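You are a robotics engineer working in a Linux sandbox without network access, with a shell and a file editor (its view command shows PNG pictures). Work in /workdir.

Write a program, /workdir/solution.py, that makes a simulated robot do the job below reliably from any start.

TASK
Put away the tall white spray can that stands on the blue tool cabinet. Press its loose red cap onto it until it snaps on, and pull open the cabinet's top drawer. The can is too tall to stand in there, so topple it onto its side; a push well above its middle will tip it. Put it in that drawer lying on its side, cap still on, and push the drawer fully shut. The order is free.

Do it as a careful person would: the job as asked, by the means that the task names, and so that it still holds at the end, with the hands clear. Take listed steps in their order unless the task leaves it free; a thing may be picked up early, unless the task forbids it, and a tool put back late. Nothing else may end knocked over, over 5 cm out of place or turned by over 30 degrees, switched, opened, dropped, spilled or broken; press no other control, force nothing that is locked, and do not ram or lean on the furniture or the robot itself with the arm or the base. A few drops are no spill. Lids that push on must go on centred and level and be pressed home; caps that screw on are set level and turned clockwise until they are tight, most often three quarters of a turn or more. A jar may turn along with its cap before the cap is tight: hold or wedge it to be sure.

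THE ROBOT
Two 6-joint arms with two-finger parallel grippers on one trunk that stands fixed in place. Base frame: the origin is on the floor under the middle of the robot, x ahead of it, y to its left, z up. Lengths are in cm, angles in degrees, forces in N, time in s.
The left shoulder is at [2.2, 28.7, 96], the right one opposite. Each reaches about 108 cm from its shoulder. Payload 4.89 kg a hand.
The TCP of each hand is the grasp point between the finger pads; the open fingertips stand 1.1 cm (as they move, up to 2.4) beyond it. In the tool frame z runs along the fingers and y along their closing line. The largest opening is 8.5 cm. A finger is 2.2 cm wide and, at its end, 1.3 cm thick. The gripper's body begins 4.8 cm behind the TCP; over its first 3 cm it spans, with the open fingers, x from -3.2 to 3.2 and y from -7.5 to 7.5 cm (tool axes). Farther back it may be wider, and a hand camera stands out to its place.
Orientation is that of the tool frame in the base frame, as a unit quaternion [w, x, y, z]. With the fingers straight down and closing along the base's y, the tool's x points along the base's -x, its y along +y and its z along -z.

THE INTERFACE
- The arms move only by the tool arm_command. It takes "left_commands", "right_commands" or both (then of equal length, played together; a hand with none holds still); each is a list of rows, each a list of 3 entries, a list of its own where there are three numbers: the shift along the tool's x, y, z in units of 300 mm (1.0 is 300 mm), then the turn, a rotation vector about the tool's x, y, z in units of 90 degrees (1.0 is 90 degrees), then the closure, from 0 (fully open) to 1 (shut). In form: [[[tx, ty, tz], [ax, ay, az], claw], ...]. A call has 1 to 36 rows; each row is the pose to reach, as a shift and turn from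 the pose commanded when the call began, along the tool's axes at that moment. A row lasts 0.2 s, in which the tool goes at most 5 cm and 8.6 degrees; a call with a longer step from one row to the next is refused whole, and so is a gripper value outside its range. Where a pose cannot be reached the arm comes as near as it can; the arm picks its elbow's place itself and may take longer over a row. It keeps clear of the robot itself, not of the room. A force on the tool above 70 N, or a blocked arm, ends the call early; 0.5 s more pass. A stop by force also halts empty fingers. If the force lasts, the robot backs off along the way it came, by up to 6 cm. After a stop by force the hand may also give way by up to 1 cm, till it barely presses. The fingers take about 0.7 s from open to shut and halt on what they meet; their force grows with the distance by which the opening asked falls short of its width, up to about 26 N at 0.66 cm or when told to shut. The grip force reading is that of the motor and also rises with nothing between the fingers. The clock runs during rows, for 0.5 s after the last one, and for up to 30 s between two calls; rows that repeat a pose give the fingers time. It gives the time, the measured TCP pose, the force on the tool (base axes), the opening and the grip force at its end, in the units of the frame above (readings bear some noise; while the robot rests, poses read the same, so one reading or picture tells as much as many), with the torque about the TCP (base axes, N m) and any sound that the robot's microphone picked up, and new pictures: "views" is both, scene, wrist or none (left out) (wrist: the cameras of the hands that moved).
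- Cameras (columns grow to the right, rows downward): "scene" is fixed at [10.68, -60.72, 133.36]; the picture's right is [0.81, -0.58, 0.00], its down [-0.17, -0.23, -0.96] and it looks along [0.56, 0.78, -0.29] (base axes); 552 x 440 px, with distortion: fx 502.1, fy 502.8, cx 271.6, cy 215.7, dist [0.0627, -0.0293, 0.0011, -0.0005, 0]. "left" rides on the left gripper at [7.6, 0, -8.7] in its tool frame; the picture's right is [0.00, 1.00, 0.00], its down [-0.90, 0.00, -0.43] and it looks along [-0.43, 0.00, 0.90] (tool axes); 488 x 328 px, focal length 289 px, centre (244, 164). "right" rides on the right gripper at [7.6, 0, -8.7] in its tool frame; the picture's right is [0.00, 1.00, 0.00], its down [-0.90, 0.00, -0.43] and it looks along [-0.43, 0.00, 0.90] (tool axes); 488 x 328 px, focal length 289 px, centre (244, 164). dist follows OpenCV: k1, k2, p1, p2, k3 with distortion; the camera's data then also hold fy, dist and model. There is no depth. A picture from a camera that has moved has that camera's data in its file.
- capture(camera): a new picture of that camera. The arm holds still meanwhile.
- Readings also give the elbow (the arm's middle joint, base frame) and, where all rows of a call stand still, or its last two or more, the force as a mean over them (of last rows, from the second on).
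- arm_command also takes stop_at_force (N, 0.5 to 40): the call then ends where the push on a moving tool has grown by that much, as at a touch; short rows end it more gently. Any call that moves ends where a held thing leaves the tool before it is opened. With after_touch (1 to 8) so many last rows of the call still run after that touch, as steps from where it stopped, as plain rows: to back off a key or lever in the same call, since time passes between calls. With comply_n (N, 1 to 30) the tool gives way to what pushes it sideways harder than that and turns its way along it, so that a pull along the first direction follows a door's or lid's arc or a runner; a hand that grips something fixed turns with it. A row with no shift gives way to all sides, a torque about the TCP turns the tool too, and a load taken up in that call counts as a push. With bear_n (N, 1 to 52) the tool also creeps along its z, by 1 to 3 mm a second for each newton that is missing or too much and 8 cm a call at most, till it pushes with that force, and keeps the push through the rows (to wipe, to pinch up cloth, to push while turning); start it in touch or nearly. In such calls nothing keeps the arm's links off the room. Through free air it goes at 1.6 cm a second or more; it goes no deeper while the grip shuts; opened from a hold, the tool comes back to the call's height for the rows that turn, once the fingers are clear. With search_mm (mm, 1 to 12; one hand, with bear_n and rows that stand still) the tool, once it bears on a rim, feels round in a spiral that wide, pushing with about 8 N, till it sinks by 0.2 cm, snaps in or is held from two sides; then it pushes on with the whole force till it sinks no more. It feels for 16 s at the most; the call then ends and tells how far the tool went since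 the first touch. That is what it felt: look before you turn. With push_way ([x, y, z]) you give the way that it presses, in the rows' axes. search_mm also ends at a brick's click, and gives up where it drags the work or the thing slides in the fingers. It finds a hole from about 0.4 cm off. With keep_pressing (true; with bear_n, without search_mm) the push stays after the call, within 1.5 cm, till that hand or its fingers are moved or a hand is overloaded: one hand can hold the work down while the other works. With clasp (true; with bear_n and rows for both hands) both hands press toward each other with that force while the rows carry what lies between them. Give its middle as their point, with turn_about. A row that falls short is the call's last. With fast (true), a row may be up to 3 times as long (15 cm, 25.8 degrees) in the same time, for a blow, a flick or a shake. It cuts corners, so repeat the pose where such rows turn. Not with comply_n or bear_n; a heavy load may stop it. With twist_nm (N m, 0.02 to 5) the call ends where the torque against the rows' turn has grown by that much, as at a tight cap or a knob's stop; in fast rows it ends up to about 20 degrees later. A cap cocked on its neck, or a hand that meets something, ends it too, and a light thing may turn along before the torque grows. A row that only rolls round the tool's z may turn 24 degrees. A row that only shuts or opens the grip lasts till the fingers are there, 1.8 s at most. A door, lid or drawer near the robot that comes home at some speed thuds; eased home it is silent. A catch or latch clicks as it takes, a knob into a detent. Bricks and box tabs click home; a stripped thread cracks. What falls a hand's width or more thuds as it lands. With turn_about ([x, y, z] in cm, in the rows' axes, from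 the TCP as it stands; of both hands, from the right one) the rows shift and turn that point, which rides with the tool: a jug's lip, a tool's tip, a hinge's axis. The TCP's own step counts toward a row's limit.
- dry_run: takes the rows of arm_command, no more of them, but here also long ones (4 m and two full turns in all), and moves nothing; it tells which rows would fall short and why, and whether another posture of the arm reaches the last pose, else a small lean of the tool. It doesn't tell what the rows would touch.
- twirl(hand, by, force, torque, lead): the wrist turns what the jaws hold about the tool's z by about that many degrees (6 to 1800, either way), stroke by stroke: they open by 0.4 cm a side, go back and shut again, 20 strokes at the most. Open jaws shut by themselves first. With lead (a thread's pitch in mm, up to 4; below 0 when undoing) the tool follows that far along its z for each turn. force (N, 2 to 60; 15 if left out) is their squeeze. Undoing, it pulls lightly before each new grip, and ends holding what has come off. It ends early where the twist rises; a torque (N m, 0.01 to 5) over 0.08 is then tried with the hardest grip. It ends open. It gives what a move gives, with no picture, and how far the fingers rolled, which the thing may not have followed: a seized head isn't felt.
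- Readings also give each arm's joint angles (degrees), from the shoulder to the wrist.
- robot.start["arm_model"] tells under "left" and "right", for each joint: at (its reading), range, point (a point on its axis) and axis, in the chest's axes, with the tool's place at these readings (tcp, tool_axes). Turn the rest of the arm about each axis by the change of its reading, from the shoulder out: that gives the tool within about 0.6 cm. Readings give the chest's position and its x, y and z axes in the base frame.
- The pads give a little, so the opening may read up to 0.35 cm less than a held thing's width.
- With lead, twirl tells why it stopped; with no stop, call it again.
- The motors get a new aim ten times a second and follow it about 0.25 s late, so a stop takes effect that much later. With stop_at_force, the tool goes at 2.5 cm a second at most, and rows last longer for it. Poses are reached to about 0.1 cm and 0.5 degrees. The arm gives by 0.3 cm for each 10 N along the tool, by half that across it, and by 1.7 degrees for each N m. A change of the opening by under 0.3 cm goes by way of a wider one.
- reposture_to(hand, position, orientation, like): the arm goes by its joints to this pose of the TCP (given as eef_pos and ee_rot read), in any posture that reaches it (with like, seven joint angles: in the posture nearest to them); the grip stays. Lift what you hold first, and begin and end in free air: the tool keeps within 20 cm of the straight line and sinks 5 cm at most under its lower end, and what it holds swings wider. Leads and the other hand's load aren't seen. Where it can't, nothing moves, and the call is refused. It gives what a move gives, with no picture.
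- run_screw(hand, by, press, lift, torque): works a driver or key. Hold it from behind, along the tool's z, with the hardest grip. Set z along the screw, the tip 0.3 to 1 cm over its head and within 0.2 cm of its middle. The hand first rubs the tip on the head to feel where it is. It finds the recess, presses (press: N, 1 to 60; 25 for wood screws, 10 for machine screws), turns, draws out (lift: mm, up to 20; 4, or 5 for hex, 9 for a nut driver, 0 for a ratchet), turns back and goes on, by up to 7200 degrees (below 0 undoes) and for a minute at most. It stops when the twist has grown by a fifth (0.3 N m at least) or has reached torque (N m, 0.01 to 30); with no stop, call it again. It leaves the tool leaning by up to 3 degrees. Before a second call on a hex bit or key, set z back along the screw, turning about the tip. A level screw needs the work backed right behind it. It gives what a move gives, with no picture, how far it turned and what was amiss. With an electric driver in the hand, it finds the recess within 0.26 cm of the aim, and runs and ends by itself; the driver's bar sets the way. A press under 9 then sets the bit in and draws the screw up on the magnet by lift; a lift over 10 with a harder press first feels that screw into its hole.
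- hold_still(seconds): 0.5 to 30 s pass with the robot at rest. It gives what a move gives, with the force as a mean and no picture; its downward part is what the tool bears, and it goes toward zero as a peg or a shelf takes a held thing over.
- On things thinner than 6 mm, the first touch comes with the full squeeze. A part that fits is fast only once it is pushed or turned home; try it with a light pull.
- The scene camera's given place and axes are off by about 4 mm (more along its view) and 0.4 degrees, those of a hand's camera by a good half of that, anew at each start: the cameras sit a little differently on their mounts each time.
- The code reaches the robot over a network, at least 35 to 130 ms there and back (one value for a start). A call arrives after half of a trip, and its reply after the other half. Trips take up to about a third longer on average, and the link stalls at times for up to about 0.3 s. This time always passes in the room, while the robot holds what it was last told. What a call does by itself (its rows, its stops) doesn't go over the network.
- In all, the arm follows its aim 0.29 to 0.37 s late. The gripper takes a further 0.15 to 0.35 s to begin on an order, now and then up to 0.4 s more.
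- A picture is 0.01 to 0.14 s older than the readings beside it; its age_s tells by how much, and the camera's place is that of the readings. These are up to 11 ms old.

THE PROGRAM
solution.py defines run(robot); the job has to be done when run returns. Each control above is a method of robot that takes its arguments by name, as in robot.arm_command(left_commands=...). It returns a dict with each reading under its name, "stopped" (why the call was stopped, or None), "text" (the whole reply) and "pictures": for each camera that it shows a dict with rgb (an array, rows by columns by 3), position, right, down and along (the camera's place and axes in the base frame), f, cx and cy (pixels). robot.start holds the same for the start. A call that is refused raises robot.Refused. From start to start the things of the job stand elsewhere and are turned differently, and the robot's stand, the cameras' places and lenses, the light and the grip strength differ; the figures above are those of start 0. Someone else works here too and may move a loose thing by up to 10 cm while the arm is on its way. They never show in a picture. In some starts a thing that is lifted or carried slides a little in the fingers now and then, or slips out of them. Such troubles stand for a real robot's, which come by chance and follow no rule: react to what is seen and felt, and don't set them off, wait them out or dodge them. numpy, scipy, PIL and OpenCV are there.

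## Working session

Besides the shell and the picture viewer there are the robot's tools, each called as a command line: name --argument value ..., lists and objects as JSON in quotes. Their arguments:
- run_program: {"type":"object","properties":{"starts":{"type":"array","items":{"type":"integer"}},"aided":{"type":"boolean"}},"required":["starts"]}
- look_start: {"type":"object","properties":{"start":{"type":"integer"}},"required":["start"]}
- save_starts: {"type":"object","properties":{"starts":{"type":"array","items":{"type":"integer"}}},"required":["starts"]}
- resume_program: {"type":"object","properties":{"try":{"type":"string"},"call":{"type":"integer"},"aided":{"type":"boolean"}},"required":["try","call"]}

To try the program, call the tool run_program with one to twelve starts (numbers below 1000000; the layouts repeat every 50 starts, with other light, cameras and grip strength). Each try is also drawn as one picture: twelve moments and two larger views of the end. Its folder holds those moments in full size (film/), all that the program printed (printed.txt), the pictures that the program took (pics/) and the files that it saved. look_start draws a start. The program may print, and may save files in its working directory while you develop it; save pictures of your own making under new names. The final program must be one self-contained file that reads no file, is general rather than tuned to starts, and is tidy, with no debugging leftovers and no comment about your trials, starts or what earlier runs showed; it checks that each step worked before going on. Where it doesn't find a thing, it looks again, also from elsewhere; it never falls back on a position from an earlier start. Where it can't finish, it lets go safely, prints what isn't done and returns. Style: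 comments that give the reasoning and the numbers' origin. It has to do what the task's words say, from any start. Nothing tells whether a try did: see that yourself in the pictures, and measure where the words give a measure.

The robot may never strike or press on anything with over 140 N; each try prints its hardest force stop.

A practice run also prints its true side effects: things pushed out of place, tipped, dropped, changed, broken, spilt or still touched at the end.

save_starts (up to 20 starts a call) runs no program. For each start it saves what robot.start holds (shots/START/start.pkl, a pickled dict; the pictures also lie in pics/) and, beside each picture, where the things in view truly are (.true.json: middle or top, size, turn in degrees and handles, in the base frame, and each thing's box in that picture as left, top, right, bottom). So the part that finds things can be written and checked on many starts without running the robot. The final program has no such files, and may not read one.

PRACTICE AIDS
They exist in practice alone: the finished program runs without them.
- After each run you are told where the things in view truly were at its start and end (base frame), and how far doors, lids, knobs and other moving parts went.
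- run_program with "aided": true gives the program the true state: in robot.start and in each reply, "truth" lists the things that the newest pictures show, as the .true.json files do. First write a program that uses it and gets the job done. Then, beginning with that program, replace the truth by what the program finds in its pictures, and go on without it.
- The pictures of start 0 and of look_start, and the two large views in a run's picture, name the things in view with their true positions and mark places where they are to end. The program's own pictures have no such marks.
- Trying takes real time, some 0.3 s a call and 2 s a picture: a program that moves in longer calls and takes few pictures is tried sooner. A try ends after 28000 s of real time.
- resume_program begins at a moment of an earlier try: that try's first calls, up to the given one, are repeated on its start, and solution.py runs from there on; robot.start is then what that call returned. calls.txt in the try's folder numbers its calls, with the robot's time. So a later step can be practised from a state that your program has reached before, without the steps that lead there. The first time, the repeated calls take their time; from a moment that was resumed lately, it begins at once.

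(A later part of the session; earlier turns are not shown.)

```bash
cd /workdir; ls runs | tail -20; cat dev/build.sh; cat dev/ctx.sh; wc -l src/*; dev/ctx.sh 023_start5 10 20 3
```

```text
014_start26
015_start1
015_start12
015_start21
015_start26
015_start3
015_start35
015_start4
015_start5
016_start3
017_start3
018_start3
019_start3
020_start3
021_start3
022_start3
023_start1
023_start12
023_start26
023_start5
#!/bin/bash
cd /workdir; cat src/p1_head.py src/p2_see.py src/p3_arm.py src/p4_plan.py src/p5_job.py > dev/clean.py
if [ "$1" = final ]; then cp dev/clean.py solution.py; else cat dev/clean.py dev/wrap.py $1 > solution.py; fi
python3 -m py_compile solution.py
#!/bin/bash
# ctx.sh run before after [nth-max]: the log around setbacks
sed -e 's/  */ /g' -e 's/, /,/g' -e 's/ ([0-9.]*s)//' -e 's/ t [0-9.]* / /' $(ls -d /workdir/runs/$1)/log.txt | grep -m ${4:-1} -B${2:-6} -A${3:-3} -E "Setback|CRASH" | cut -c1-${W:-180}
  109 src/p1_head.py
  391 src/p2_see.py
  213 src/p3_arm.py
  316 src/p4_plan.py
  581 src/p5_job.py
 1610 total
31 arm r 12 [66.86,-11.37,106.64] F [-0.2,0.0,-0.3] w 8.54 can[85.3,4.2,104.1]t0 dr25.83 lid[71.7,-11.0,98.3]t0
32 arm r 1 [66.64,-10.92,106.24] F [0.4,0.7,0.0] w 8.54 can[85.3,4.2,104.1]t0 dr25.83 lid[71.7,-11.0,98.3]t0
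33 capture right can[85.3,4.2,104.1]t0 dr25.83 lid[71.7,-11.0,98.3]t0
 find_again CAP[71.9,-11.0,98.3]s0.90 -> CAP[71.8,-10.8,98.3]s0.94
34 arm r 2 [66.56,-10.74,106.21] F [-0.4,-0.9,0.2] w 8.54 can[85.3,4.2,104.1]t0 dr25.83 lid[71.7,-11.0,98.3]t0
35 arm r 9 [71.62,-10.55,98.63] F [0.2,-0.3,-0.4] w 8.54 6 can[85.3,4.2,104.1]t0 dr25.83 lid[71.7,-11.0,98.3]t0
36 arm r 1 [71.61,-10.55,98.64] F [-0.3,-0.4,0.9] w 6.57 can[85.3,4.2,104.1]t0 dr25.83 lid[71.7,-10.6,98.3]t0
37 arm r 2 [71.59,-10.61,101.1] F [0.0,0.0,0.6] w 6.57 can[85.3,4.2,104.1]t0 dr25.83 lid[71.7,-10.6,100.7]t0
 path 14 rows,top 121.7
39 arm r 14 [79.04,-3.36,110.87] F [-1.0,-0.6,0.8] w 0.0 TOUCH ['stopped in row 9 (right hand): the held thing left the tool; the commanded pose is now the measured one'] can[85.3,
>>> Setback: the load has slipped out of the fingers
40 arm r 3 [76.67,-4.7,114.82] F [-0.5,0.1,-0.1] w 0.0 can[85.3,4.2,104.1]t0 dr25.83 lid[66.2,-11.2,98.3]t0
42 arm r 13 [37.53,-29.56,136.48] F [-0.1,0.3,0.1] w 8.54 can[85.3,4.2,104.1]t0 dr25.83
43 capture right can[85.3,4.2,104.1]t0 dr25.83
44 capture left can[85.3,4.2,104.1]t0 dr25.83
 recognise True BARE[85.6,4.4,104.1]s0.65 CAP[66.2,-11.1,98.3]s0.90 DISH[81.9,-22.9,98.1]s0.81 BOTTLE[82.0,18.3,107.3]s0.78
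 carry 2.9 right pick [ 66.2 -11.1 99. ] z[ 0.55 0.15 -0.82] place [ 85.6 4.4 112. ] z[ 0.29 0.5 -0.82]
46 arm r 11 [61.27,-12.3,106.86] F [0.0,0.2,0.0] w 8.54 can[85.3,4.2,104.1]t0 dr25.83 lid[66.2,-11.2,98.3]t0
47 arm r 1 [61.31,-12.61,106.33] F [-0.1,-0.9,-0.5] w 8.54 can[85.3,4.2,104.1]t0 dr25.83 lid[66.2,-11.2,98.3]t0
48 capture right can[85.3,4.2,104.1]t0 dr25.83 lid[66.2,-11.2,98.3]t0
 find_again CAP[66.2,-11.1,98.3]s0.90 -> CAP[66.2,-11.1,98.3]s0.95
49 arm r 2 [61.3,-12.61,106.32] F [0.5,0.7,-0.1] w 8.54 can[85.3,4.2,104.1]t0 dr25.83 lid[66.2,-11.2,98.3]t0
50 arm r 10 [66.22,-11.47,98.87] F [0.2,0.7,-0.2] w 8.54 6 can[85.3,4.2,104.1]t0 dr25.83 lid[66.2,-11.2,98.3]t0
51 arm r 1 [66.18,-11.46,98.86] F [0.3,0.3,-0.4] w 6.57 can[85.3,4.2,104.1]t0 dr25.83 lid[66.3,-11.4,98.3]t0
52 arm r 2 [66.23,-11.5,101.36] F [0.4,-0.4,0.7] w 6.52 can[85.3,4.2,104.1]t0 dr25.83 lid[66.3,-11.5,100.7]t0
 path 12 rows,top 121.7
54 arm r 12 [85.47,4.47,116.76] F [-0.6,-0.1,0.2] w 6.47 can[85.3,4.2,104.1]t0 dr25.83 lid[85.4,4.4,116.2]t3
55 capture right can[85.3,4.2,104.1]t0 dr25.83 lid[85.4,4.4,116.2]t3
 fit_held CAP[85.5,4.6,116.2]s0.00 -> CAP[85.5,4.4,116.2]s0.72
 find_again BARE[85.6,4.4,104.1]s0.65 -> BARE[85.3,4.6,104.1]s0.58
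56 arm r 1 [85.27,4.72,116.54] F [-0.6,-0.7,-0.1] w 6.47 can[85.3,4.2,104.1]t0 dr25.83 lid[85.3,4.7,116.0]t3
--
 carry 1.7 right pick [83.9 -2.4 99. ] z[ 0.15 0.09 -0.98] place [46.4 -3.9 88.2] z[-0. 0.17 -0.98]
101 arm r 15 [82.49,-3.51,107.92] F [0.0,-0.3,-0.8] w 8.53 can[84.2,-2.1,99.3]t90 dr25.83 lid[90.3,1.7,99.3]t90
102 capture right can[84.2,-2.1,99.3]t90 dr25.83 lid[90.3,1.7,99.3]t90
 find_again CAPPED[84.8,-1.8,99.3]ax[0.86,0.52,0.0]s0.73 -> CAPPED[84.2,-1.9,99.3]ax[0.86,0.52,0.0]s0.74
103 arm r 2 [82.05,-3.46,107.99] F [-0.4,0.5,0.9] w 8.53 can[84.2,-2.1,99.3]t90 dr25.83 lid[90.3,1.7,99.3]t90
104 arm r 10 [83.38,-2.34,99.0] F [0.1,-0.6,-0.5] w 8.53 6 can[84.2,-2.1,99.3]t90 dr25.83 lid[90.3,1.7,99.3]t90
105 arm r 1 [83.38,-2.35,99.02] F [-0.1,-0.2,0.5] w 6.47 can[84.1,-1.9,99.3]t90 dr25.83 lid[90.2,1.9,99.3]t90
106 arm r 2 [83.36,-2.26,101.48] F [0.0,-0.5,-2.9] w 6.47 can[84.1,-1.8,101.7]t90 dr25.83 lid[90.2,2.0,101.8]t90
 path 16 rows,top 102.3
108 arm r 16 [52.22,-2.78,101.94] F [1.3,0.2,-0.4] w 0.0 TOUCH ['heard: pop,thud','stopped in row 12 (right hand): the held thing left the tool; the commanded pose is now the measu
>>> Setback: the load has slipped out of the fingers
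109 arm r 3 [52.3,-3.47,106.95] F [0.3,0.2,0.2] w 0.0 can[38.1,9.2,88.5]t90 dr25.83 lid[65.9,12.5,98.3]t180
111 arm r 11 [37.97,-29.65,137.15] F [-0.4,-0.2,-0.3] w 8.51 can[38.1,9.2,88.5]t90 dr25.83
112 capture right can[38.1,9.2,88.5]t90 dr25.83
113 capture left can[38.1,9.2,88.5]t90 dr25.83
 recognise False CAP[66.2,12.6,98.3]ax[-0.0,-0.0,-1.0]s0.90 DISH[81.9,-22.9,98.1]s0.83 BOTTLE[82.1,18.2,107.3]s0.79
115 arm r 8 [45.97,-2.84,124.11] F [-0.3,0.3,-0.2] w 8.51 can[38.1,9.2,88.5]t90 dr25.83 lid[65.9,12.5,98.3]t180
116 arm r 1 [45.54,-2.83,123.95] F [-0.4,-0.3,0.1] w 8.51 can[38.1,9.2,88.5]t90 dr25.83 lid[65.9,12.5,98.3]t180
117 capture right can[38.1,9.2,88.5]t90 dr25.83 lid[65.9,12.5,98.3]t180
119 arm r 8 [38.0,-30.08,136.95] F [-0.3,-0.9,0.2] w 8.51 can[38.1,9.2,88.5]t90 dr25.83
 find_can BARE[38.2,9.0,88.5]ax[0.05,1.0,0.0]s0.70
 recognise True BARE[38.2,9.0,88.5]ax[0.05,1.0,0.0]s0.70 CAP[66.2,12.6,98.3]ax[-0.0,-0.0,-1.0]s0.90 DISH[81.9,-22.9,98.1]s0.83 BOTTLE[82.1,18.2,107.3]s0.79
 carry None
121 arm r 13 [37.46,8.92,101.0] F [0.8,-0.2,-0.1] w 8.51 can[38.1,9.2,88.5]t90 dr25.83 lid[65.9,12.5,98.3]t180
122 capture right can[38.1,9.2,88.5]t90 dr25.83 lid[65.9,12.5,98.3]t180
 find_again BARE[38.2,9.0,88.5]ax[0.05,1.0,0.0]s0.70 -> BARE[38.0,9.4,88.5]ax[0.07,1.0,0.0]s0.72
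123 arm r 1 [37.45,8.92,100.97] F [0.6,0.1,0.8] w 0.01 can[38.1,9.2,88.5]t90 dr25.83 lid[65.9,12.5,98.3]t180
124 arm r 3 [37.13,9.28,96.11] F [0.3,-0.2,-0.4] w 0.01 can[38.1,9.2,88.5]t90 dr25.83 lid[65.9,12.5,98.3]t180
125 arm r 10 [37.11,9.29,94.09] F [0.0,0.5,-0.3] w 0.01 TOUCH 3 can[38.1,9.2,88.5]t90 dr25.83 lid[65.9,12.5,98.3]t180
126 arm r 8 [42.05,9.0,95.85] F [0.2,0.3,-0.5] w 0.01 can[42.6,9.0,88.5]t90 dr25.83 lid[65.9,12.5,98.3]t180
127 arm r 2 [41.79,9.25,101.81] F [-0.1,0.6,-0.2] w 0.01 can[43.0,9.0,88.5]t90 dr25.83 lid[65.9,12.5,98.3]t180
--
>>> The can is turned a quarter towards upright.
152 arm r 11 [37.69,-29.93,137.11] F [-0.2,-0.3,0.9] w 8.5 can[70.7,-6.8,104.1]t0 dr25.83
153 capture right can[70.7,-6.8,104.1]t0 dr25.83
154 capture left can[70.7,-6.8,104.1]t0 dr25.83
 recognise True BARE[70.8,-6.7,104.1]s0.79 CAP[66.2,12.6,98.3]ax[-0.0,-0.0,-1.0]s0.88 DISH[81.8,-22.9,98.1]s0.83 BOTTLE[82.0,18.3,107.3]s0.80
 carry 2.5 left pick [65.8 12.7 98.6] z[ 0.79 -0.21 -0.57] place [67.1 13.6 99.8] z[ 0.15 0.55 -0.82]
156 arm l 15 [58.34,14.73,103.47] F [-0.2,0.2,-0.4] w 8.47 can[70.7,-6.8,104.1]t0 dr25.83 lid[65.9,12.5,98.3]t180
157 arm l 1 [58.73,14.57,103.72] F [-0.4,-0.3,0.5] w 8.47 can[70.7,-6.8,104.1]t0 dr25.83 lid[65.9,12.5,98.3]t180
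158 capture left can[70.7,-6.8,104.1]t0 dr25.83 lid[65.9,12.5,98.3]t180
 find_again CAP[66.2,12.6,98.3]ax[-0.0,-0.0,-1.0]s0.88 -> None
>>> Setback: a thing is not as it was seen
159 arm l 3 [54.97,15.54,106.73] F [-0.2,-0.3,-0.2] w 8.47 can[70.7,-6.8,104.1]t0 dr25.83 lid[65.9,12.5,98.3]t180
161 arm l 11 [38.81,29.71,137.13] F [-1.2,0.3,0.8] w 8.47 can[70.7,-6.8,104.1]t0 dr25.83
162 capture right can[70.7,-6.8,104.1]t0 dr25.83
163 capture left can[70.7,-6.8,104.1]t0 dr25.83
 recognise True BARE[70.8,-6.8,104.1]s0.72 CAP[66.2,12.6,98.3]ax[-0.0,-0.0,-1.0]s0.90 DISH[81.9,-22.9,98.1]s0.70 BOTTLE[82.0,18.3,107.3]s0.70
 carry 2.5 left pick [65.7 12.7 98.6] z[ 0.79 -0.21 -0.57] place [67.1 13.6 99.8] z[ 0.15 0.55 -0.82]
165 arm l 15 [57.97,14.93,104.26] F [-0.9,-0.2,0.2] w 8.47 can[70.7,-6.8,104.1]t0 dr25.83 lid[65.9,12.5,98.3]t180
166 arm l 1 [58.77,14.59,103.61] F [0.5,-0.3,0.1] w 8.47 can[70.7,-6.8,104.1]t0 dr25.83 lid[65.9,12.5,98.3]t180
167 capture left can[70.7,-6.8,104.1]t0 dr25.83 lid[65.9,12.5,98.3]t180
 find_again CAP[66.2,12.6,98.3]ax[-0.0,-0.0,-1.0]s0.90 -> None
>>> Setback: a thing is not as it was seen
168 arm l 3 [54.92,15.56,106.42] F [-0.1,0.4,-0.2] w 8.47 can[70.7,-6.8,104.1]t0 dr25.83 lid[65.9,12.5,98.3]t180
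170 arm l 11 [38.48,30.17,137.09] F [0.0,-0.5,-0.3] w 8.47 can[70.7,-6.8,104.1]t0 dr25.83
171 capture right can[70.7,-6.8,104.1]t0 dr25.83
172 capture left can[70.7,-6.8,104.1]t0 dr25.83
 recognise True BARE[70.8,-6.8,104.1]s0.72 CAP[66.2,12.6,98.3]ax[-0.0,-0.0,-1.0]s0.90 DISH[81.8,-23.0,98.1]s0.70 BOTTLE[81.8,18.4,107.3]s0.67
 carry 2.5 left pick [65.7 12.7 98.6] z[ 0.79 -0.21 -0.57] place [67.1 13.6 99.8] z[ 0.15 0.55 -0.82]
174 arm l 15 [58.56,14.52,103.51] F [0.6,0.0,0.5] w 8.47 can[70.7,-6.8,104.1]t0 dr25.83 lid[65.9,12.5,98.3]t180
175 capture left can[70.7,-6.8,104.1]t0 dr25.83 lid[65.9,12.5,98.3]t180
 find_again CAP[66.2,12.6,98.3]ax[-0.0,-0.0,-1.0]s0.90 -> None
```

```bash
cd /workdir; cat src/p1_head.py src/p2_see.py
```

```text
"""Cap the spray can, topple it, lay it in the tool cabinet's top drawer and shut that.

The hand cameras find the cabinet by its blue rim and the loose things by their outlines.
Each grip is chosen from many candidates with a model of the arms and of what is in the
way. Each step looks before it touches and checks afterwards; after a mishap the program
looks at the whole top again and goes on from what it finds there.

Lengths are in cm, angles in degrees, forces in N; places are in the base frame.
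"""
import math
from dataclasses import dataclass
from itertools import product

import cv2
import numpy as np
from scipy.spatial.transform import Rotation

# The cabinet, measured by triangulation and by touch. Its own frame has the origin at the
# middle of the mat's front edge, u running into the cabinet and v to the left.
MAT_Z = 96.0            # the rubber mat on top
RIM_Z = 96.9            # the blue rim round the mat
RIM_WIDTH = 0.9
MAT_DEPTH = 43.7
MAT_HALF = 33.2
FRONT_U = -1.0          # face of the shut drawer
LIP_U = -4.3            # front of the handle, an L-section whose lip hangs down
LIP_Z = 91.6            # middle of the lip
LIP_HEIGHT = 2.4
DRAWER_Z = 85.2         # the drawer's floor
DRAWER_TOP = 92.8
DRAWER_HALF = 29.5      # inside

# The loose things, measured in the same way.
RADIUS = 3.3            # of the can and of its cap
CAP_HEIGHT = 4.6
SEAT = 13.0             # the snapped-on cap's edge over the can's foot
NOZZLE = 16.2           # height of the bare can
CAN_HEIGHT = SEAT + CAP_HEIGHT
BALANCE = 7.8           # the can's centre of mass over its foot: it tips at a 23 degree lean

UP = np.array([0.0, 0.0, 1.0])
HANDS = ("right", "left")


class Setback(Exception):
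    """A step did not go as planned; a fresh look may still save the job."""


def unit(vector):
    return vector / np.maximum(np.linalg.norm(vector, axis=-1, keepdims=True), 1e-9)


def heading(yaw):
    """The level unit vector (or vectors) that points along a yaw."""
    angle = np.radians(yaw)
    return np.stack([np.cos(angle), np.sin(angle), np.zeros_like(angle)], axis=-1)


def yaw_of(vector):
    return math.degrees(math.atan2(vector[1], vector[0]))


def turn(axis, angle):
    return Rotation.from_rotvec(np.radians(angle) * np.asarray(axis, float)).as_matrix()


def plane_across(axis):
    """Two unit vectors at right angles to the axis and to each other."""
    first = unit(np.cross(axis, [0.36, 0.48, 0.8]))
    return np.array([first, np.cross(axis, first)])


def ramp(value, low, high):
    return np.clip((value - low) / (high - low), 0.0, 1.0)


def box_gap(beyond):
    """Distance to a box, from how far a point is beyond its faces along each axis."""
    return np.linalg.norm(np.maximum(beyond, 0), axis=-1) + np.minimum(beyond.max(axis=-1), 0)


def tool_axes(yaw, tilt=0.0):
    """The tool with its jaws level and its camera looking along the yaw.

    At tilt 0 the fingers point down; a positive tilt swings them forward along the yaw.
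    """
    return turn(UP, yaw) @ turn([0, -1, 0], tilt) @ np.diag([-1.0, 1.0, -1.0])


def tip_reach(opening):
    """How far the fingertips stand beyond the TCP: 1.1 when open, 2.4 when shut."""
    return 2.4 - 1.3 * (opening / 8.5) ** 2


@dataclass
class Cabinet:
    origin: np.ndarray      # on the floor
    yaw: float              # of the direction u
    drawn: float = 0.0      # how far the top drawer stands out

    @property
    def axes(self):
        return turn(UP, self.yaw)

    def place(self, u, v, z):
        return self.origin + np.stack(np.broadcast_arrays(u, v, z), axis=-1) @ self.axes.T

    def local(self, points):
        return (points - self.origin) @ self.axes


# ---------------------------------------------------------------------------- seeing

SURE = 0.5              # a right fit scores 0.55 to 0.95, one on the wrong thing about 0.35


class View:
    """A hand camera's picture as maps (0 to 1) of the colours that matter."""

    def __init__(self, picture, tcp, tool, opening):
        self.eye = np.array(picture["position"], float)
        self.axes = np.array([picture[k] for k in ("right", "down", "along")], float)
        self.focal = picture["f"]
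        self.middle = np.array([picture["cx"], picture["cy"]]) - 0.5   # as array indices
        rgb = cv2.GaussianBlur(picture["rgb"].astype(np.float32), (0, 0), 0.6)
        r, g, b = cv2.split(rgb)
        # Ratios, so that brightness and colour cast matter little. The cap's red stands at
        # 0.5 to 0.75 and the rim's blue near 0.6; orange has far more green than blue.
        excess = r - np.maximum(g, b)
        red = (ramp(excess / (r + 20), 0.22, 0.42) * ramp(excess, 12, 35)
               * ramp((g - b) / (r + 20), 0.24, 0.14))
        blue = ramp((b - r) / (b + 20), 0.18, 0.38)
        # The mat and the black fingers always fill the darkest third of the picture. The
        # label and the steel are over twice as bright as they, even in the shade.
        grey = rgb.mean(axis=2)
        pale = ramp(grey / np.percentile(grey, 20), 1.7, 2.5) * (1 - red) * (1 - blue)
        self.maps = {"red": red, "blue": blue, "pale": pale, "solid": red + pale,
                     "dark": np.clip(1 - red - blue - pale, 0, 1), "glow": r}
        self.clear = np.ones(grey.shape, np.float32)
        for side in (-1, 1):
            self.hide_finger(tcp, tool, opening, side)

    def hide_finger(self, tcp, tool, opening, side):
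        tip, inner = tip_reach(opening), opening / 2
        pad = product((-1.2, 1.2), (inner - 0.1, inner + 1.4), (tip - 0.3, tip - 4.0))
        link = product((-1.6, 1.6), (inner + 0.4, inner + 3.2), (tip - 3.6, tip - 6.5))
        for box in (pad, link):
            self.hide(tcp + (np.array(list(box)) * [1, side, 1]) @ tool.T)

    def hide(self, points):
        """Leave out of all scores what the hull of these points covers."""
        hull = cv2.convexHull(np.clip(self.pixels(points), -5000, 5000).astype(np.int32))
        cv2.fillConvexPoly(self.clear, hull, 0.0)
        cv2.polylines(self.clear, [hull], True, 0.0, 3)

    def without(self, things):
        """A copy of the view in which the things are hidden."""
        other = object.__new__(View)
        other.__dict__.update(self.__dict__, clear=self.clear.copy())
        for thing in things:
            other.hide(thing.hull(0.2))
        return other

    def pixels(self, points):
        seen = (points - self.eye) @ self.axes.T
        return self.middle + self.focal * seen[..., :2] / np.maximum(seen[..., 2:], 0.05)

    def read(self, colour, pixels):
        """A map's values at the pixels, and whether each of them is in plain view."""
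        flat = pixels.reshape(-1, 2).astype(np.float32)
        # remap takes at most 32767 columns, so the list is folded into rows.
        folded = np.resize(flat, (-(-len(flat) // 256), 256, 2))
        return [cv2.remap(image, folded, None, cv2.INTER_LINEAR)
                .ravel()[:len(flat)].reshape(pixels.shape[:-1])
                for image in (self.maps[colour], self.clear)]

    def sample(self, colour, points):
        return self.read(colour, self.pixels(points))


def rim_sides():
    """For each side of the mat: points along it (u, v) and its outward normal."""
    along = np.linspace(0.04, 0.96, 40)
    across, deep, one = (2 * along - 1) * MAT_HALF, along * MAT_DEPTH, np.ones(40)
    return [(np.c_[0 * one, across], (-1, 0)), (np.c_[MAT_DEPTH * one, across], (1, 0)),
            (np.c_[deep, MAT_HALF * one], (0, 1)), (np.c_[deep, -MAT_HALF * one], (0, -1))]


def find_cabinet(views):
    """The cabinet, as a blue rectangle with a dark inside, or None."""
    # A plan of the room at the rim's height, 1 cm to a pixel.
    xs, ys = np.arange(-40.0, 200), np.arange(-120.0, 120)
    plane = np.stack(np.broadcast_arrays(xs[None], ys[:, None], RIM_Z), axis=-1)
    plans = {}
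    for colour in ("blue", "dark"):
        values = np.max([np.prod(view.sample(colour, plane), axis=0) for view in views], axis=0)
        plans[colour] = cv2.dilate(values, np.ones((3, 3))) if colour == "blue" else values
    best, cabinet = 0.0, None
    for yaw in range(-66, 67, 2):
        axes, total = turn(UP, yaw)[:2, :2], 0.0
        for colour, offset in (("blue", 0.5), ("dark", -3.0)):
            spots = np.concatenate([p + offset * np.array(n) for p, n in rim_sides()]) @ axes.T
            stencil = np.zeros((121, 121), np.float32)
            np.add.at(stencil, tuple(np.rint(spots[:, ::-1] + 60).astype(int).T), 0.5 / len(spots))
            total = total + cv2.matchTemplate(plans[colour], stencil, cv2.TM_CCORR)
        row, column = np.unravel_index(total.argmax(), total.shape)
        if total.max() > best:
            best, cabinet = total.max(), Cabinet(np.array([xs[column + 60], ys[row + 60], 0]), yaw)
    if best < 0.55:
        return None
    for span in (3.0, 1.5, 1.0):
        cabinet = cabinet and fit_rim(views, cabinet, span)
    return cabinet


def fit_rim(views, cabinet, span):
    """Shift and turn the cabinet onto the edges from mat to rim, sought within the span."""
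    offsets = np.linspace(-span, span, 61)
    rows, misses = [], []
    for view, (spots, normal) in product(views, rim_sides()):
        normal = np.array(normal)
        # From outside the rim's top hides the mat's edge; from inside its foot is seen.
        outside = (cabinet.local(view.eye)[:2] - spots[0]) @ normal > 0
        lines = spots[:, None] + offsets[:, None] * normal
        points = cabinet.place(lines[..., 0], lines[..., 1], RIM_Z if outside else MAT_Z)
        blue, clear = view.sample("blue", points)
        dark, _ = view.sample("dark", points)
        for spot, b, d, c in zip(spots, blue, dark, clear):
            first = np.argmax(b > 0.5)
            if c.min() > 0.9 and first > 3 and d[:first].mean() > 0.7:
                rows.append([*normal, spot[0] * normal[1] - spot[1] * normal[0]])
                misses.append(offsets[first] - span / 60)
    rows, misses = np.array(rows).reshape(-1, 3), np.array(misses)
    if np.abs(rows[:, :2]).sum(axis=0).min() < 15:
        return None
    weight = np.ones(len(misses))
    for _ in range(5):
        shift = np.linalg.lstsq(rows * weight[:, None], misses * weight, rcond=None)[0]
        weight = 1 / np.hypot(1, (rows @ shift - misses) / 0.3)
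    return Cabinet(cabinet.place(shift[0], shift[1], 0.0), cabinet.yaw + math.degrees(shift[2]))


@dataclass(frozen=True)
class Shape:
    """A round thing: its outline as (height, radius) rings and the colours of its side."""
    name: str
    rings: tuple
    colour: str         # the map in which the whole thing stands out from the mat
    bands: tuple        # (height, map)
    bulk: tuple         # (bottom, top, radius) of the cylinders that the hands keep out of

    @property
    def length(self):
        return self.rings[-1][0]


LABEL = ((0.9, "red"), (2.7, "pale"), (4.0, "pale"), (6.5, "pale"), (9.0, "pale"), (11.5, "pale"))
BARE = Shape("can", ((0, RADIUS), (12.8, RADIUS), (14.5, 1.7), (NOZZLE, 0.8)), "solid", LABEL,
             ((0, 14.0, RADIUS), (14.0, NOZZLE, 1.8)))
CAPPED = Shape("can", ((0, RADIUS), (CAN_HEIGHT - 0.3, RADIUS), (CAN_HEIGHT, RADIUS - 0.3)), "solid",
               LABEL + ((14.0, "red"), (15.3, "red"), (16.6, "red")), ((0, CAN_HEIGHT, RADIUS),))
CAP = Shape("cap", ((0, RADIUS), (CAP_HEIGHT - 0.3, RADIUS), (CAP_HEIGHT, RADIUS - 0.3)), "red",
            ((0.8, "red"), (2.3, "red"), (3.8, "red")), ((0, CAP_HEIGHT, RADIUS),))
# The dish's outer wall mirrors the mat and the oil bottle is as black as the mat, so the
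# one is known by its mouth and the other by its small red screw cap. The bottle's bulk
# takes in its 11.7 by 5.8 body however that is turned.
DISH = Shape("dish", ((4.0, 7.4), (4.2, 7.4)), "pale", ((4.1, "pale"),), ((0, 4.2, 7.5),))
BOTTLE = Shape("bottle", ((20.4, 2.0), (22.6, 2.0)), "red", ((21.0, "red"), (22.0, "red")),
               ((0, 17.0, 6.2), (17.0, 19.5, 4.5), (19.5, 22.6, 2.2)))


@dataclass(eq=False)
class Thing:
    shape: Shape
    foot: np.ndarray
    axis: np.ndarray
    score: float = 0.0

    @property
    def upright(self):
        return self.axis[2] > 0.7

    @property
    def lying(self):
        return abs(self.axis[2]) < 0.7

    @property
    def middle(self):
        return self.at(self.shape.length / 2)

    @property
    def spot(self):
        """The point of its support that is under its middle."""
        return self.middle - (RADIUS if self.lying else self.shape.length / 2) * UP

    @property
    def in_drawer(self):
        return self.spot[2] < DRAWER_TOP

    def reversed(self):
        return Thing(self.shape, self.at(self.shape.length), -self.axis, self.score)

    def at(self, height):
        return self.foot + height * self.axis

    def distance(self, points):
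        """From the points to the thing's bulk; below 0 inside it."""
        offset = points - self.foot
        height = offset @ self.axis
        out = np.sqrt(np.maximum((offset ** 2).sum(axis=-1) - height ** 2, 0))
        gaps = [box_gap(np.stack([out - r, np.maximum(bottom - height, height - top)], axis=-1))
                for bottom, top, r in self.shape.bulk]
        return np.min(gaps, axis=0)

    def hull(self, margin=0.0):
        circle = heading(np.arange(0.0, 360, 12))[:, :2] @ plane_across(self.axis)
        return np.concatenate([self.at(h) + (r + margin) * circle for h, r in self.shape.rings])


def colour_match(views, shape, feet, axes):
    """For many poses at once: how well the side's colours fit, less clutter beside it."""
    radius = shape.rings[0][1]
    angles = np.radians([-55, -20, 20, 55])[:, None]
    total, count = 0.0, 0.0
    for view in views:
        side = unit(np.cross(axes, view.eye - feet))[:, None]
        front = np.cross(side, axes[:, None])
        facing = 0.85 * radius * (np.cos(angles) * front + np.sin(angles) * side)
        beside = (radius + 1.2) * np.array([[-1], [1]]) * side
        for height, colour in shape.bands:
            centres = (feet + height * axes)[:, None]
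            value, clear = view.sample(colour, centres + facing)
            total, count = total + (value * clear).sum(axis=1), count + clear.sum(axis=1)
            value, clear = view.sample(shape.colour, centres + beside)
            total = total - 0.7 * (value * clear).sum(axis=1)
    # Counting part of what is hidden as a miss favours poses that are seen in full.
    return total / (0.8 * count + 0.2 * len(angles) * len(shape.bands) * len(views))


def outline_match(views, thing, blur):
    """How sharply the thing's colour ends at its outline, within about `blur` cm."""
    total, count = 0.0, 0.0
    for view in views:
        ring = cv2.convexHull(view.pixels(thing.hull()).astype(np.float32))[:, 0]
        edges = np.roll(ring, -1, axis=0) - ring
        lengths = np.linalg.norm(edges, axis=1)
        ends = np.cumsum(lengths)
        stations = (np.arange(64) + 0.5) / 64 * ends[-1]
        edge = np.searchsorted(ends, stations)
        along = unit(edges[edge])
        spots = ring[edge] + along * (stations - ends[edge] + lengths[edge])[:, None]
        outward = along[:, ::-1] * [1, -1]
        reach = blur * view.focal / np.linalg.norm(thing.middle - view.eye) + 1.0
        steps = reach * np.array([-1, -0.6, -0.25, 0.25, 0.6, 1])[:, None, None]
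        value, clear = view.read(thing.shape.colour, spots + steps * outward)
        clear = clear.min(axis=0)
        total += (value[:3].mean(axis=0) - value[3:].mean(axis=0)) @ clear
        count += clear.sum()
    return total / (0.85 * count + 0.15 * 64 * len(views))


def refine(views, posed, freedoms, blurs=(1.0, 0.4, 0.15)):
    """Climb to the best outline. `posed` makes a Thing of so many numbers, each about in cm."""
    values = np.zeros(freedoms)
    moves = np.concatenate([np.eye(freedoms), -np.eye(freedoms)])
    for blur in blurs:
        best = outline_match(views, posed(values), blur)
        for _ in range(25):
            trials = values + 0.35 * blur * moves
            scores = [outline_match(views, posed(trial), blur) for trial in trials]
            if max(scores) <= best:
                break
            best, values = max(scores), trials[np.argmax(scores)]
    thing = posed(values)
    colours = colour_match(views, thing.shape, thing.foot[None], thing.axis[None])[0]
    thing.score = (outline_match(views, thing, 0.4) + colours) / 2
    return thing


def resting(shape, spot, yaw):
    """The thing at rest over a point of its support: upright, or lying along a yaw."""
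    if yaw is None:
        return Thing(shape, spot, UP)
    axis = heading(yaw)
    return Thing(shape, spot + RADIUS * UP - shape.length / 2 * axis, axis)


def settle(views, shape, spot, yaw):
    """The best fit of a resting thing near the spot and the yaw."""
    def posed(v):
        return resting(shape, spot + [v[0], v[1], 0], None if yaw is None else yaw + 8 * v[2])

    return refine(views, posed, 2 if yaw is None else 3)


def search(views, shape, spots, lying=False):
    """The best fit of a shape that rests over one of the spots."""
    yaws = np.arange(0.0, 360, 15) if lying else [None]
    poses = [resting(shape, spots, yaw) for yaw in yaws]
    scores = np.array([colour_match(views, shape, p.foot, np.tile(p.axis, (len(spots), 1)))
                       for p in poses])
    found = []
    for _ in range(3):
        k, i = np.unravel_index(scores.argmax(), scores.shape)
        if found and scores[k, i] < 0.3:
            break
        found.append(settle(views, shape, spots[i], yaws[k]))
        # The next candidate must be elsewhere, or lie the other way round.
        alike = [not lying or heading(yaw) @ heading(yaws[k]) > 0 for yaw in yaws]
        scores[np.ix_(alike, np.linalg.norm(spots - spots[i], axis=1) < 4)] = -1
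    return max(found, key=lambda thing: thing.score)


def find_can(views, spots):
    """The can, capped or bare, standing or lying.

    The bare shape also fits the lower part of a capped can fairly well, whereas the capped
    shape trails by 0.25 on a bare can. Half of that is given to the capped one.
    """
    fits = [search(views, shape, spots, lying) for shape, lying in product((BARE, CAPPED), (False, True))]
    return max(fits, key=lambda can: can.score + 0.12 * (can.shape is CAPPED))


def find_cap(views, spots):
    """The loose cap: on its mouth, on its top or on its side."""
    standing = search(views, CAP, spots)
    # Its outline is nearly a ball's, so a cap on its side is near the standing fit, and
    # every yaw has to be tried. The extra freedom alone is worth about 0.02.
    fits = [settle(views, CAP, standing.spot, yaw) for yaw in range(0, 180, 30)]
    return oriented(views, max([standing, *fits], key=lambda cap: cap.score - 0.02 * cap.lying))


def oriented(views, cap):
    """The cap or its reverse, by the end that one of the views sees most squarely.

    The closed top is evenly lit, at 0.8 or more of the cap's brightest red. Much of the
    mouth is in shade, at 0.6 or less.
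    """
    disc = np.concatenate([r * heading(np.arange(0.0, 360, 20)) for r in (0.6, 1.3, 2.0)])
    best, verdict = 0.25, cap
    for view, end in product(views, (cap, cap.reversed())):
        centre = end.at(CAP_HEIGHT)
        glow, clear = view.sample("glow", centre + disc[:, :2] @ plane_across(end.axis))
        squareness = unit(view.eye - centre) @ end.axis * clear.mean()
        if squareness > best:
            body = view.sample("glow", np.linspace(cap.middle, cap.hull(-0.6), 6))[0]
            dim, bright = np.percentile(glow[clear > 0.5], (20, 80))
            mouth = dim < 0.7 * np.percentile(body, 90) and dim < 0.87 * bright
            best, verdict = squareness, end.reversed() if mouth else end
    return verdict


def grid(cabinet, u_from, u_to, half, z, step):
    u, v = np.meshgrid(np.arange(u_from, u_to, step), np.arange(-half, half, step))
    return cabinet.place(u.ravel(), v.ravel(), z)


def mat_spots(cabinet, step, margin=2.5):
    return grid(cabinet, margin, MAT_DEPTH - margin, MAT_HALF - margin, MAT_Z, step)


def drawer_spots(cabinet, step):
    """Its floor, as far in as one can see under the cabinet's top."""
    return grid(cabinet, FRONT_U + 4.5 - cabinet.drawn, 6, DRAWER_HALF - 2.5, DRAWER_Z, step)


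def find_again(view, thing, others):
    """The thing in a close view, sought within 2 cm of where it was, or None."""
    views = [view.without(hiding(view, thing, others))]
    if thing.shape is CAP:
        found = find_cap(views, thing.spot[None])
    else:
        found = settle(views, thing.shape, thing.spot, yaw_of(thing.axis) if thing.lying else None)
    near = np.linalg.norm(found.middle - thing.middle) < 2 and found.axis @ thing.axis > 0.94
    return found if near and found.score > SURE else None


def fit_held(view, thing, tool):
    """A held thing's place, since it may have slid along the pads."""
    return refine([view], lambda v: Thing(thing.shape, thing.foot + tool[:, ::2] @ v, thing.axis), 2)


def hiding(view, thing, others):
    """Those of the others that stand nearer to the camera than the thing."""
    reach = np.linalg.norm((thing.foot - view.eye)[:2])
    return [other for other in others if other is not thing and other.shape is not BOTTLE
            and np.linalg.norm((other.foot - view.eye)[:2]) < reach]


def measure_drawer(view, cabinet):
    """How far the top drawer stands out, or None: its handle is the first pale strip."""
    drawn = np.arange(-1.5, 39, 0.1)
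    points = cabinet.place(FRONT_U - drawn, np.arange(-26.0, 27, 2)[:, None], DRAWER_TOP)
    pale, clear = view.sample("pale", points)
    # The middle value across the drawer is blind to the can, which covers a third at most.
    seen = clear.sum(axis=0) >= 8
    share = (pale * clear).sum(axis=0) / np.maximum(clear.sum(axis=0), 1)
    strip = np.convolve(seen & (share > 0.7), np.ones(15), "valid") == 15
    first = strip.argmax()
    return float(drawn[first]) if strip.any() and first > 0 and seen[first - 1] else None
```

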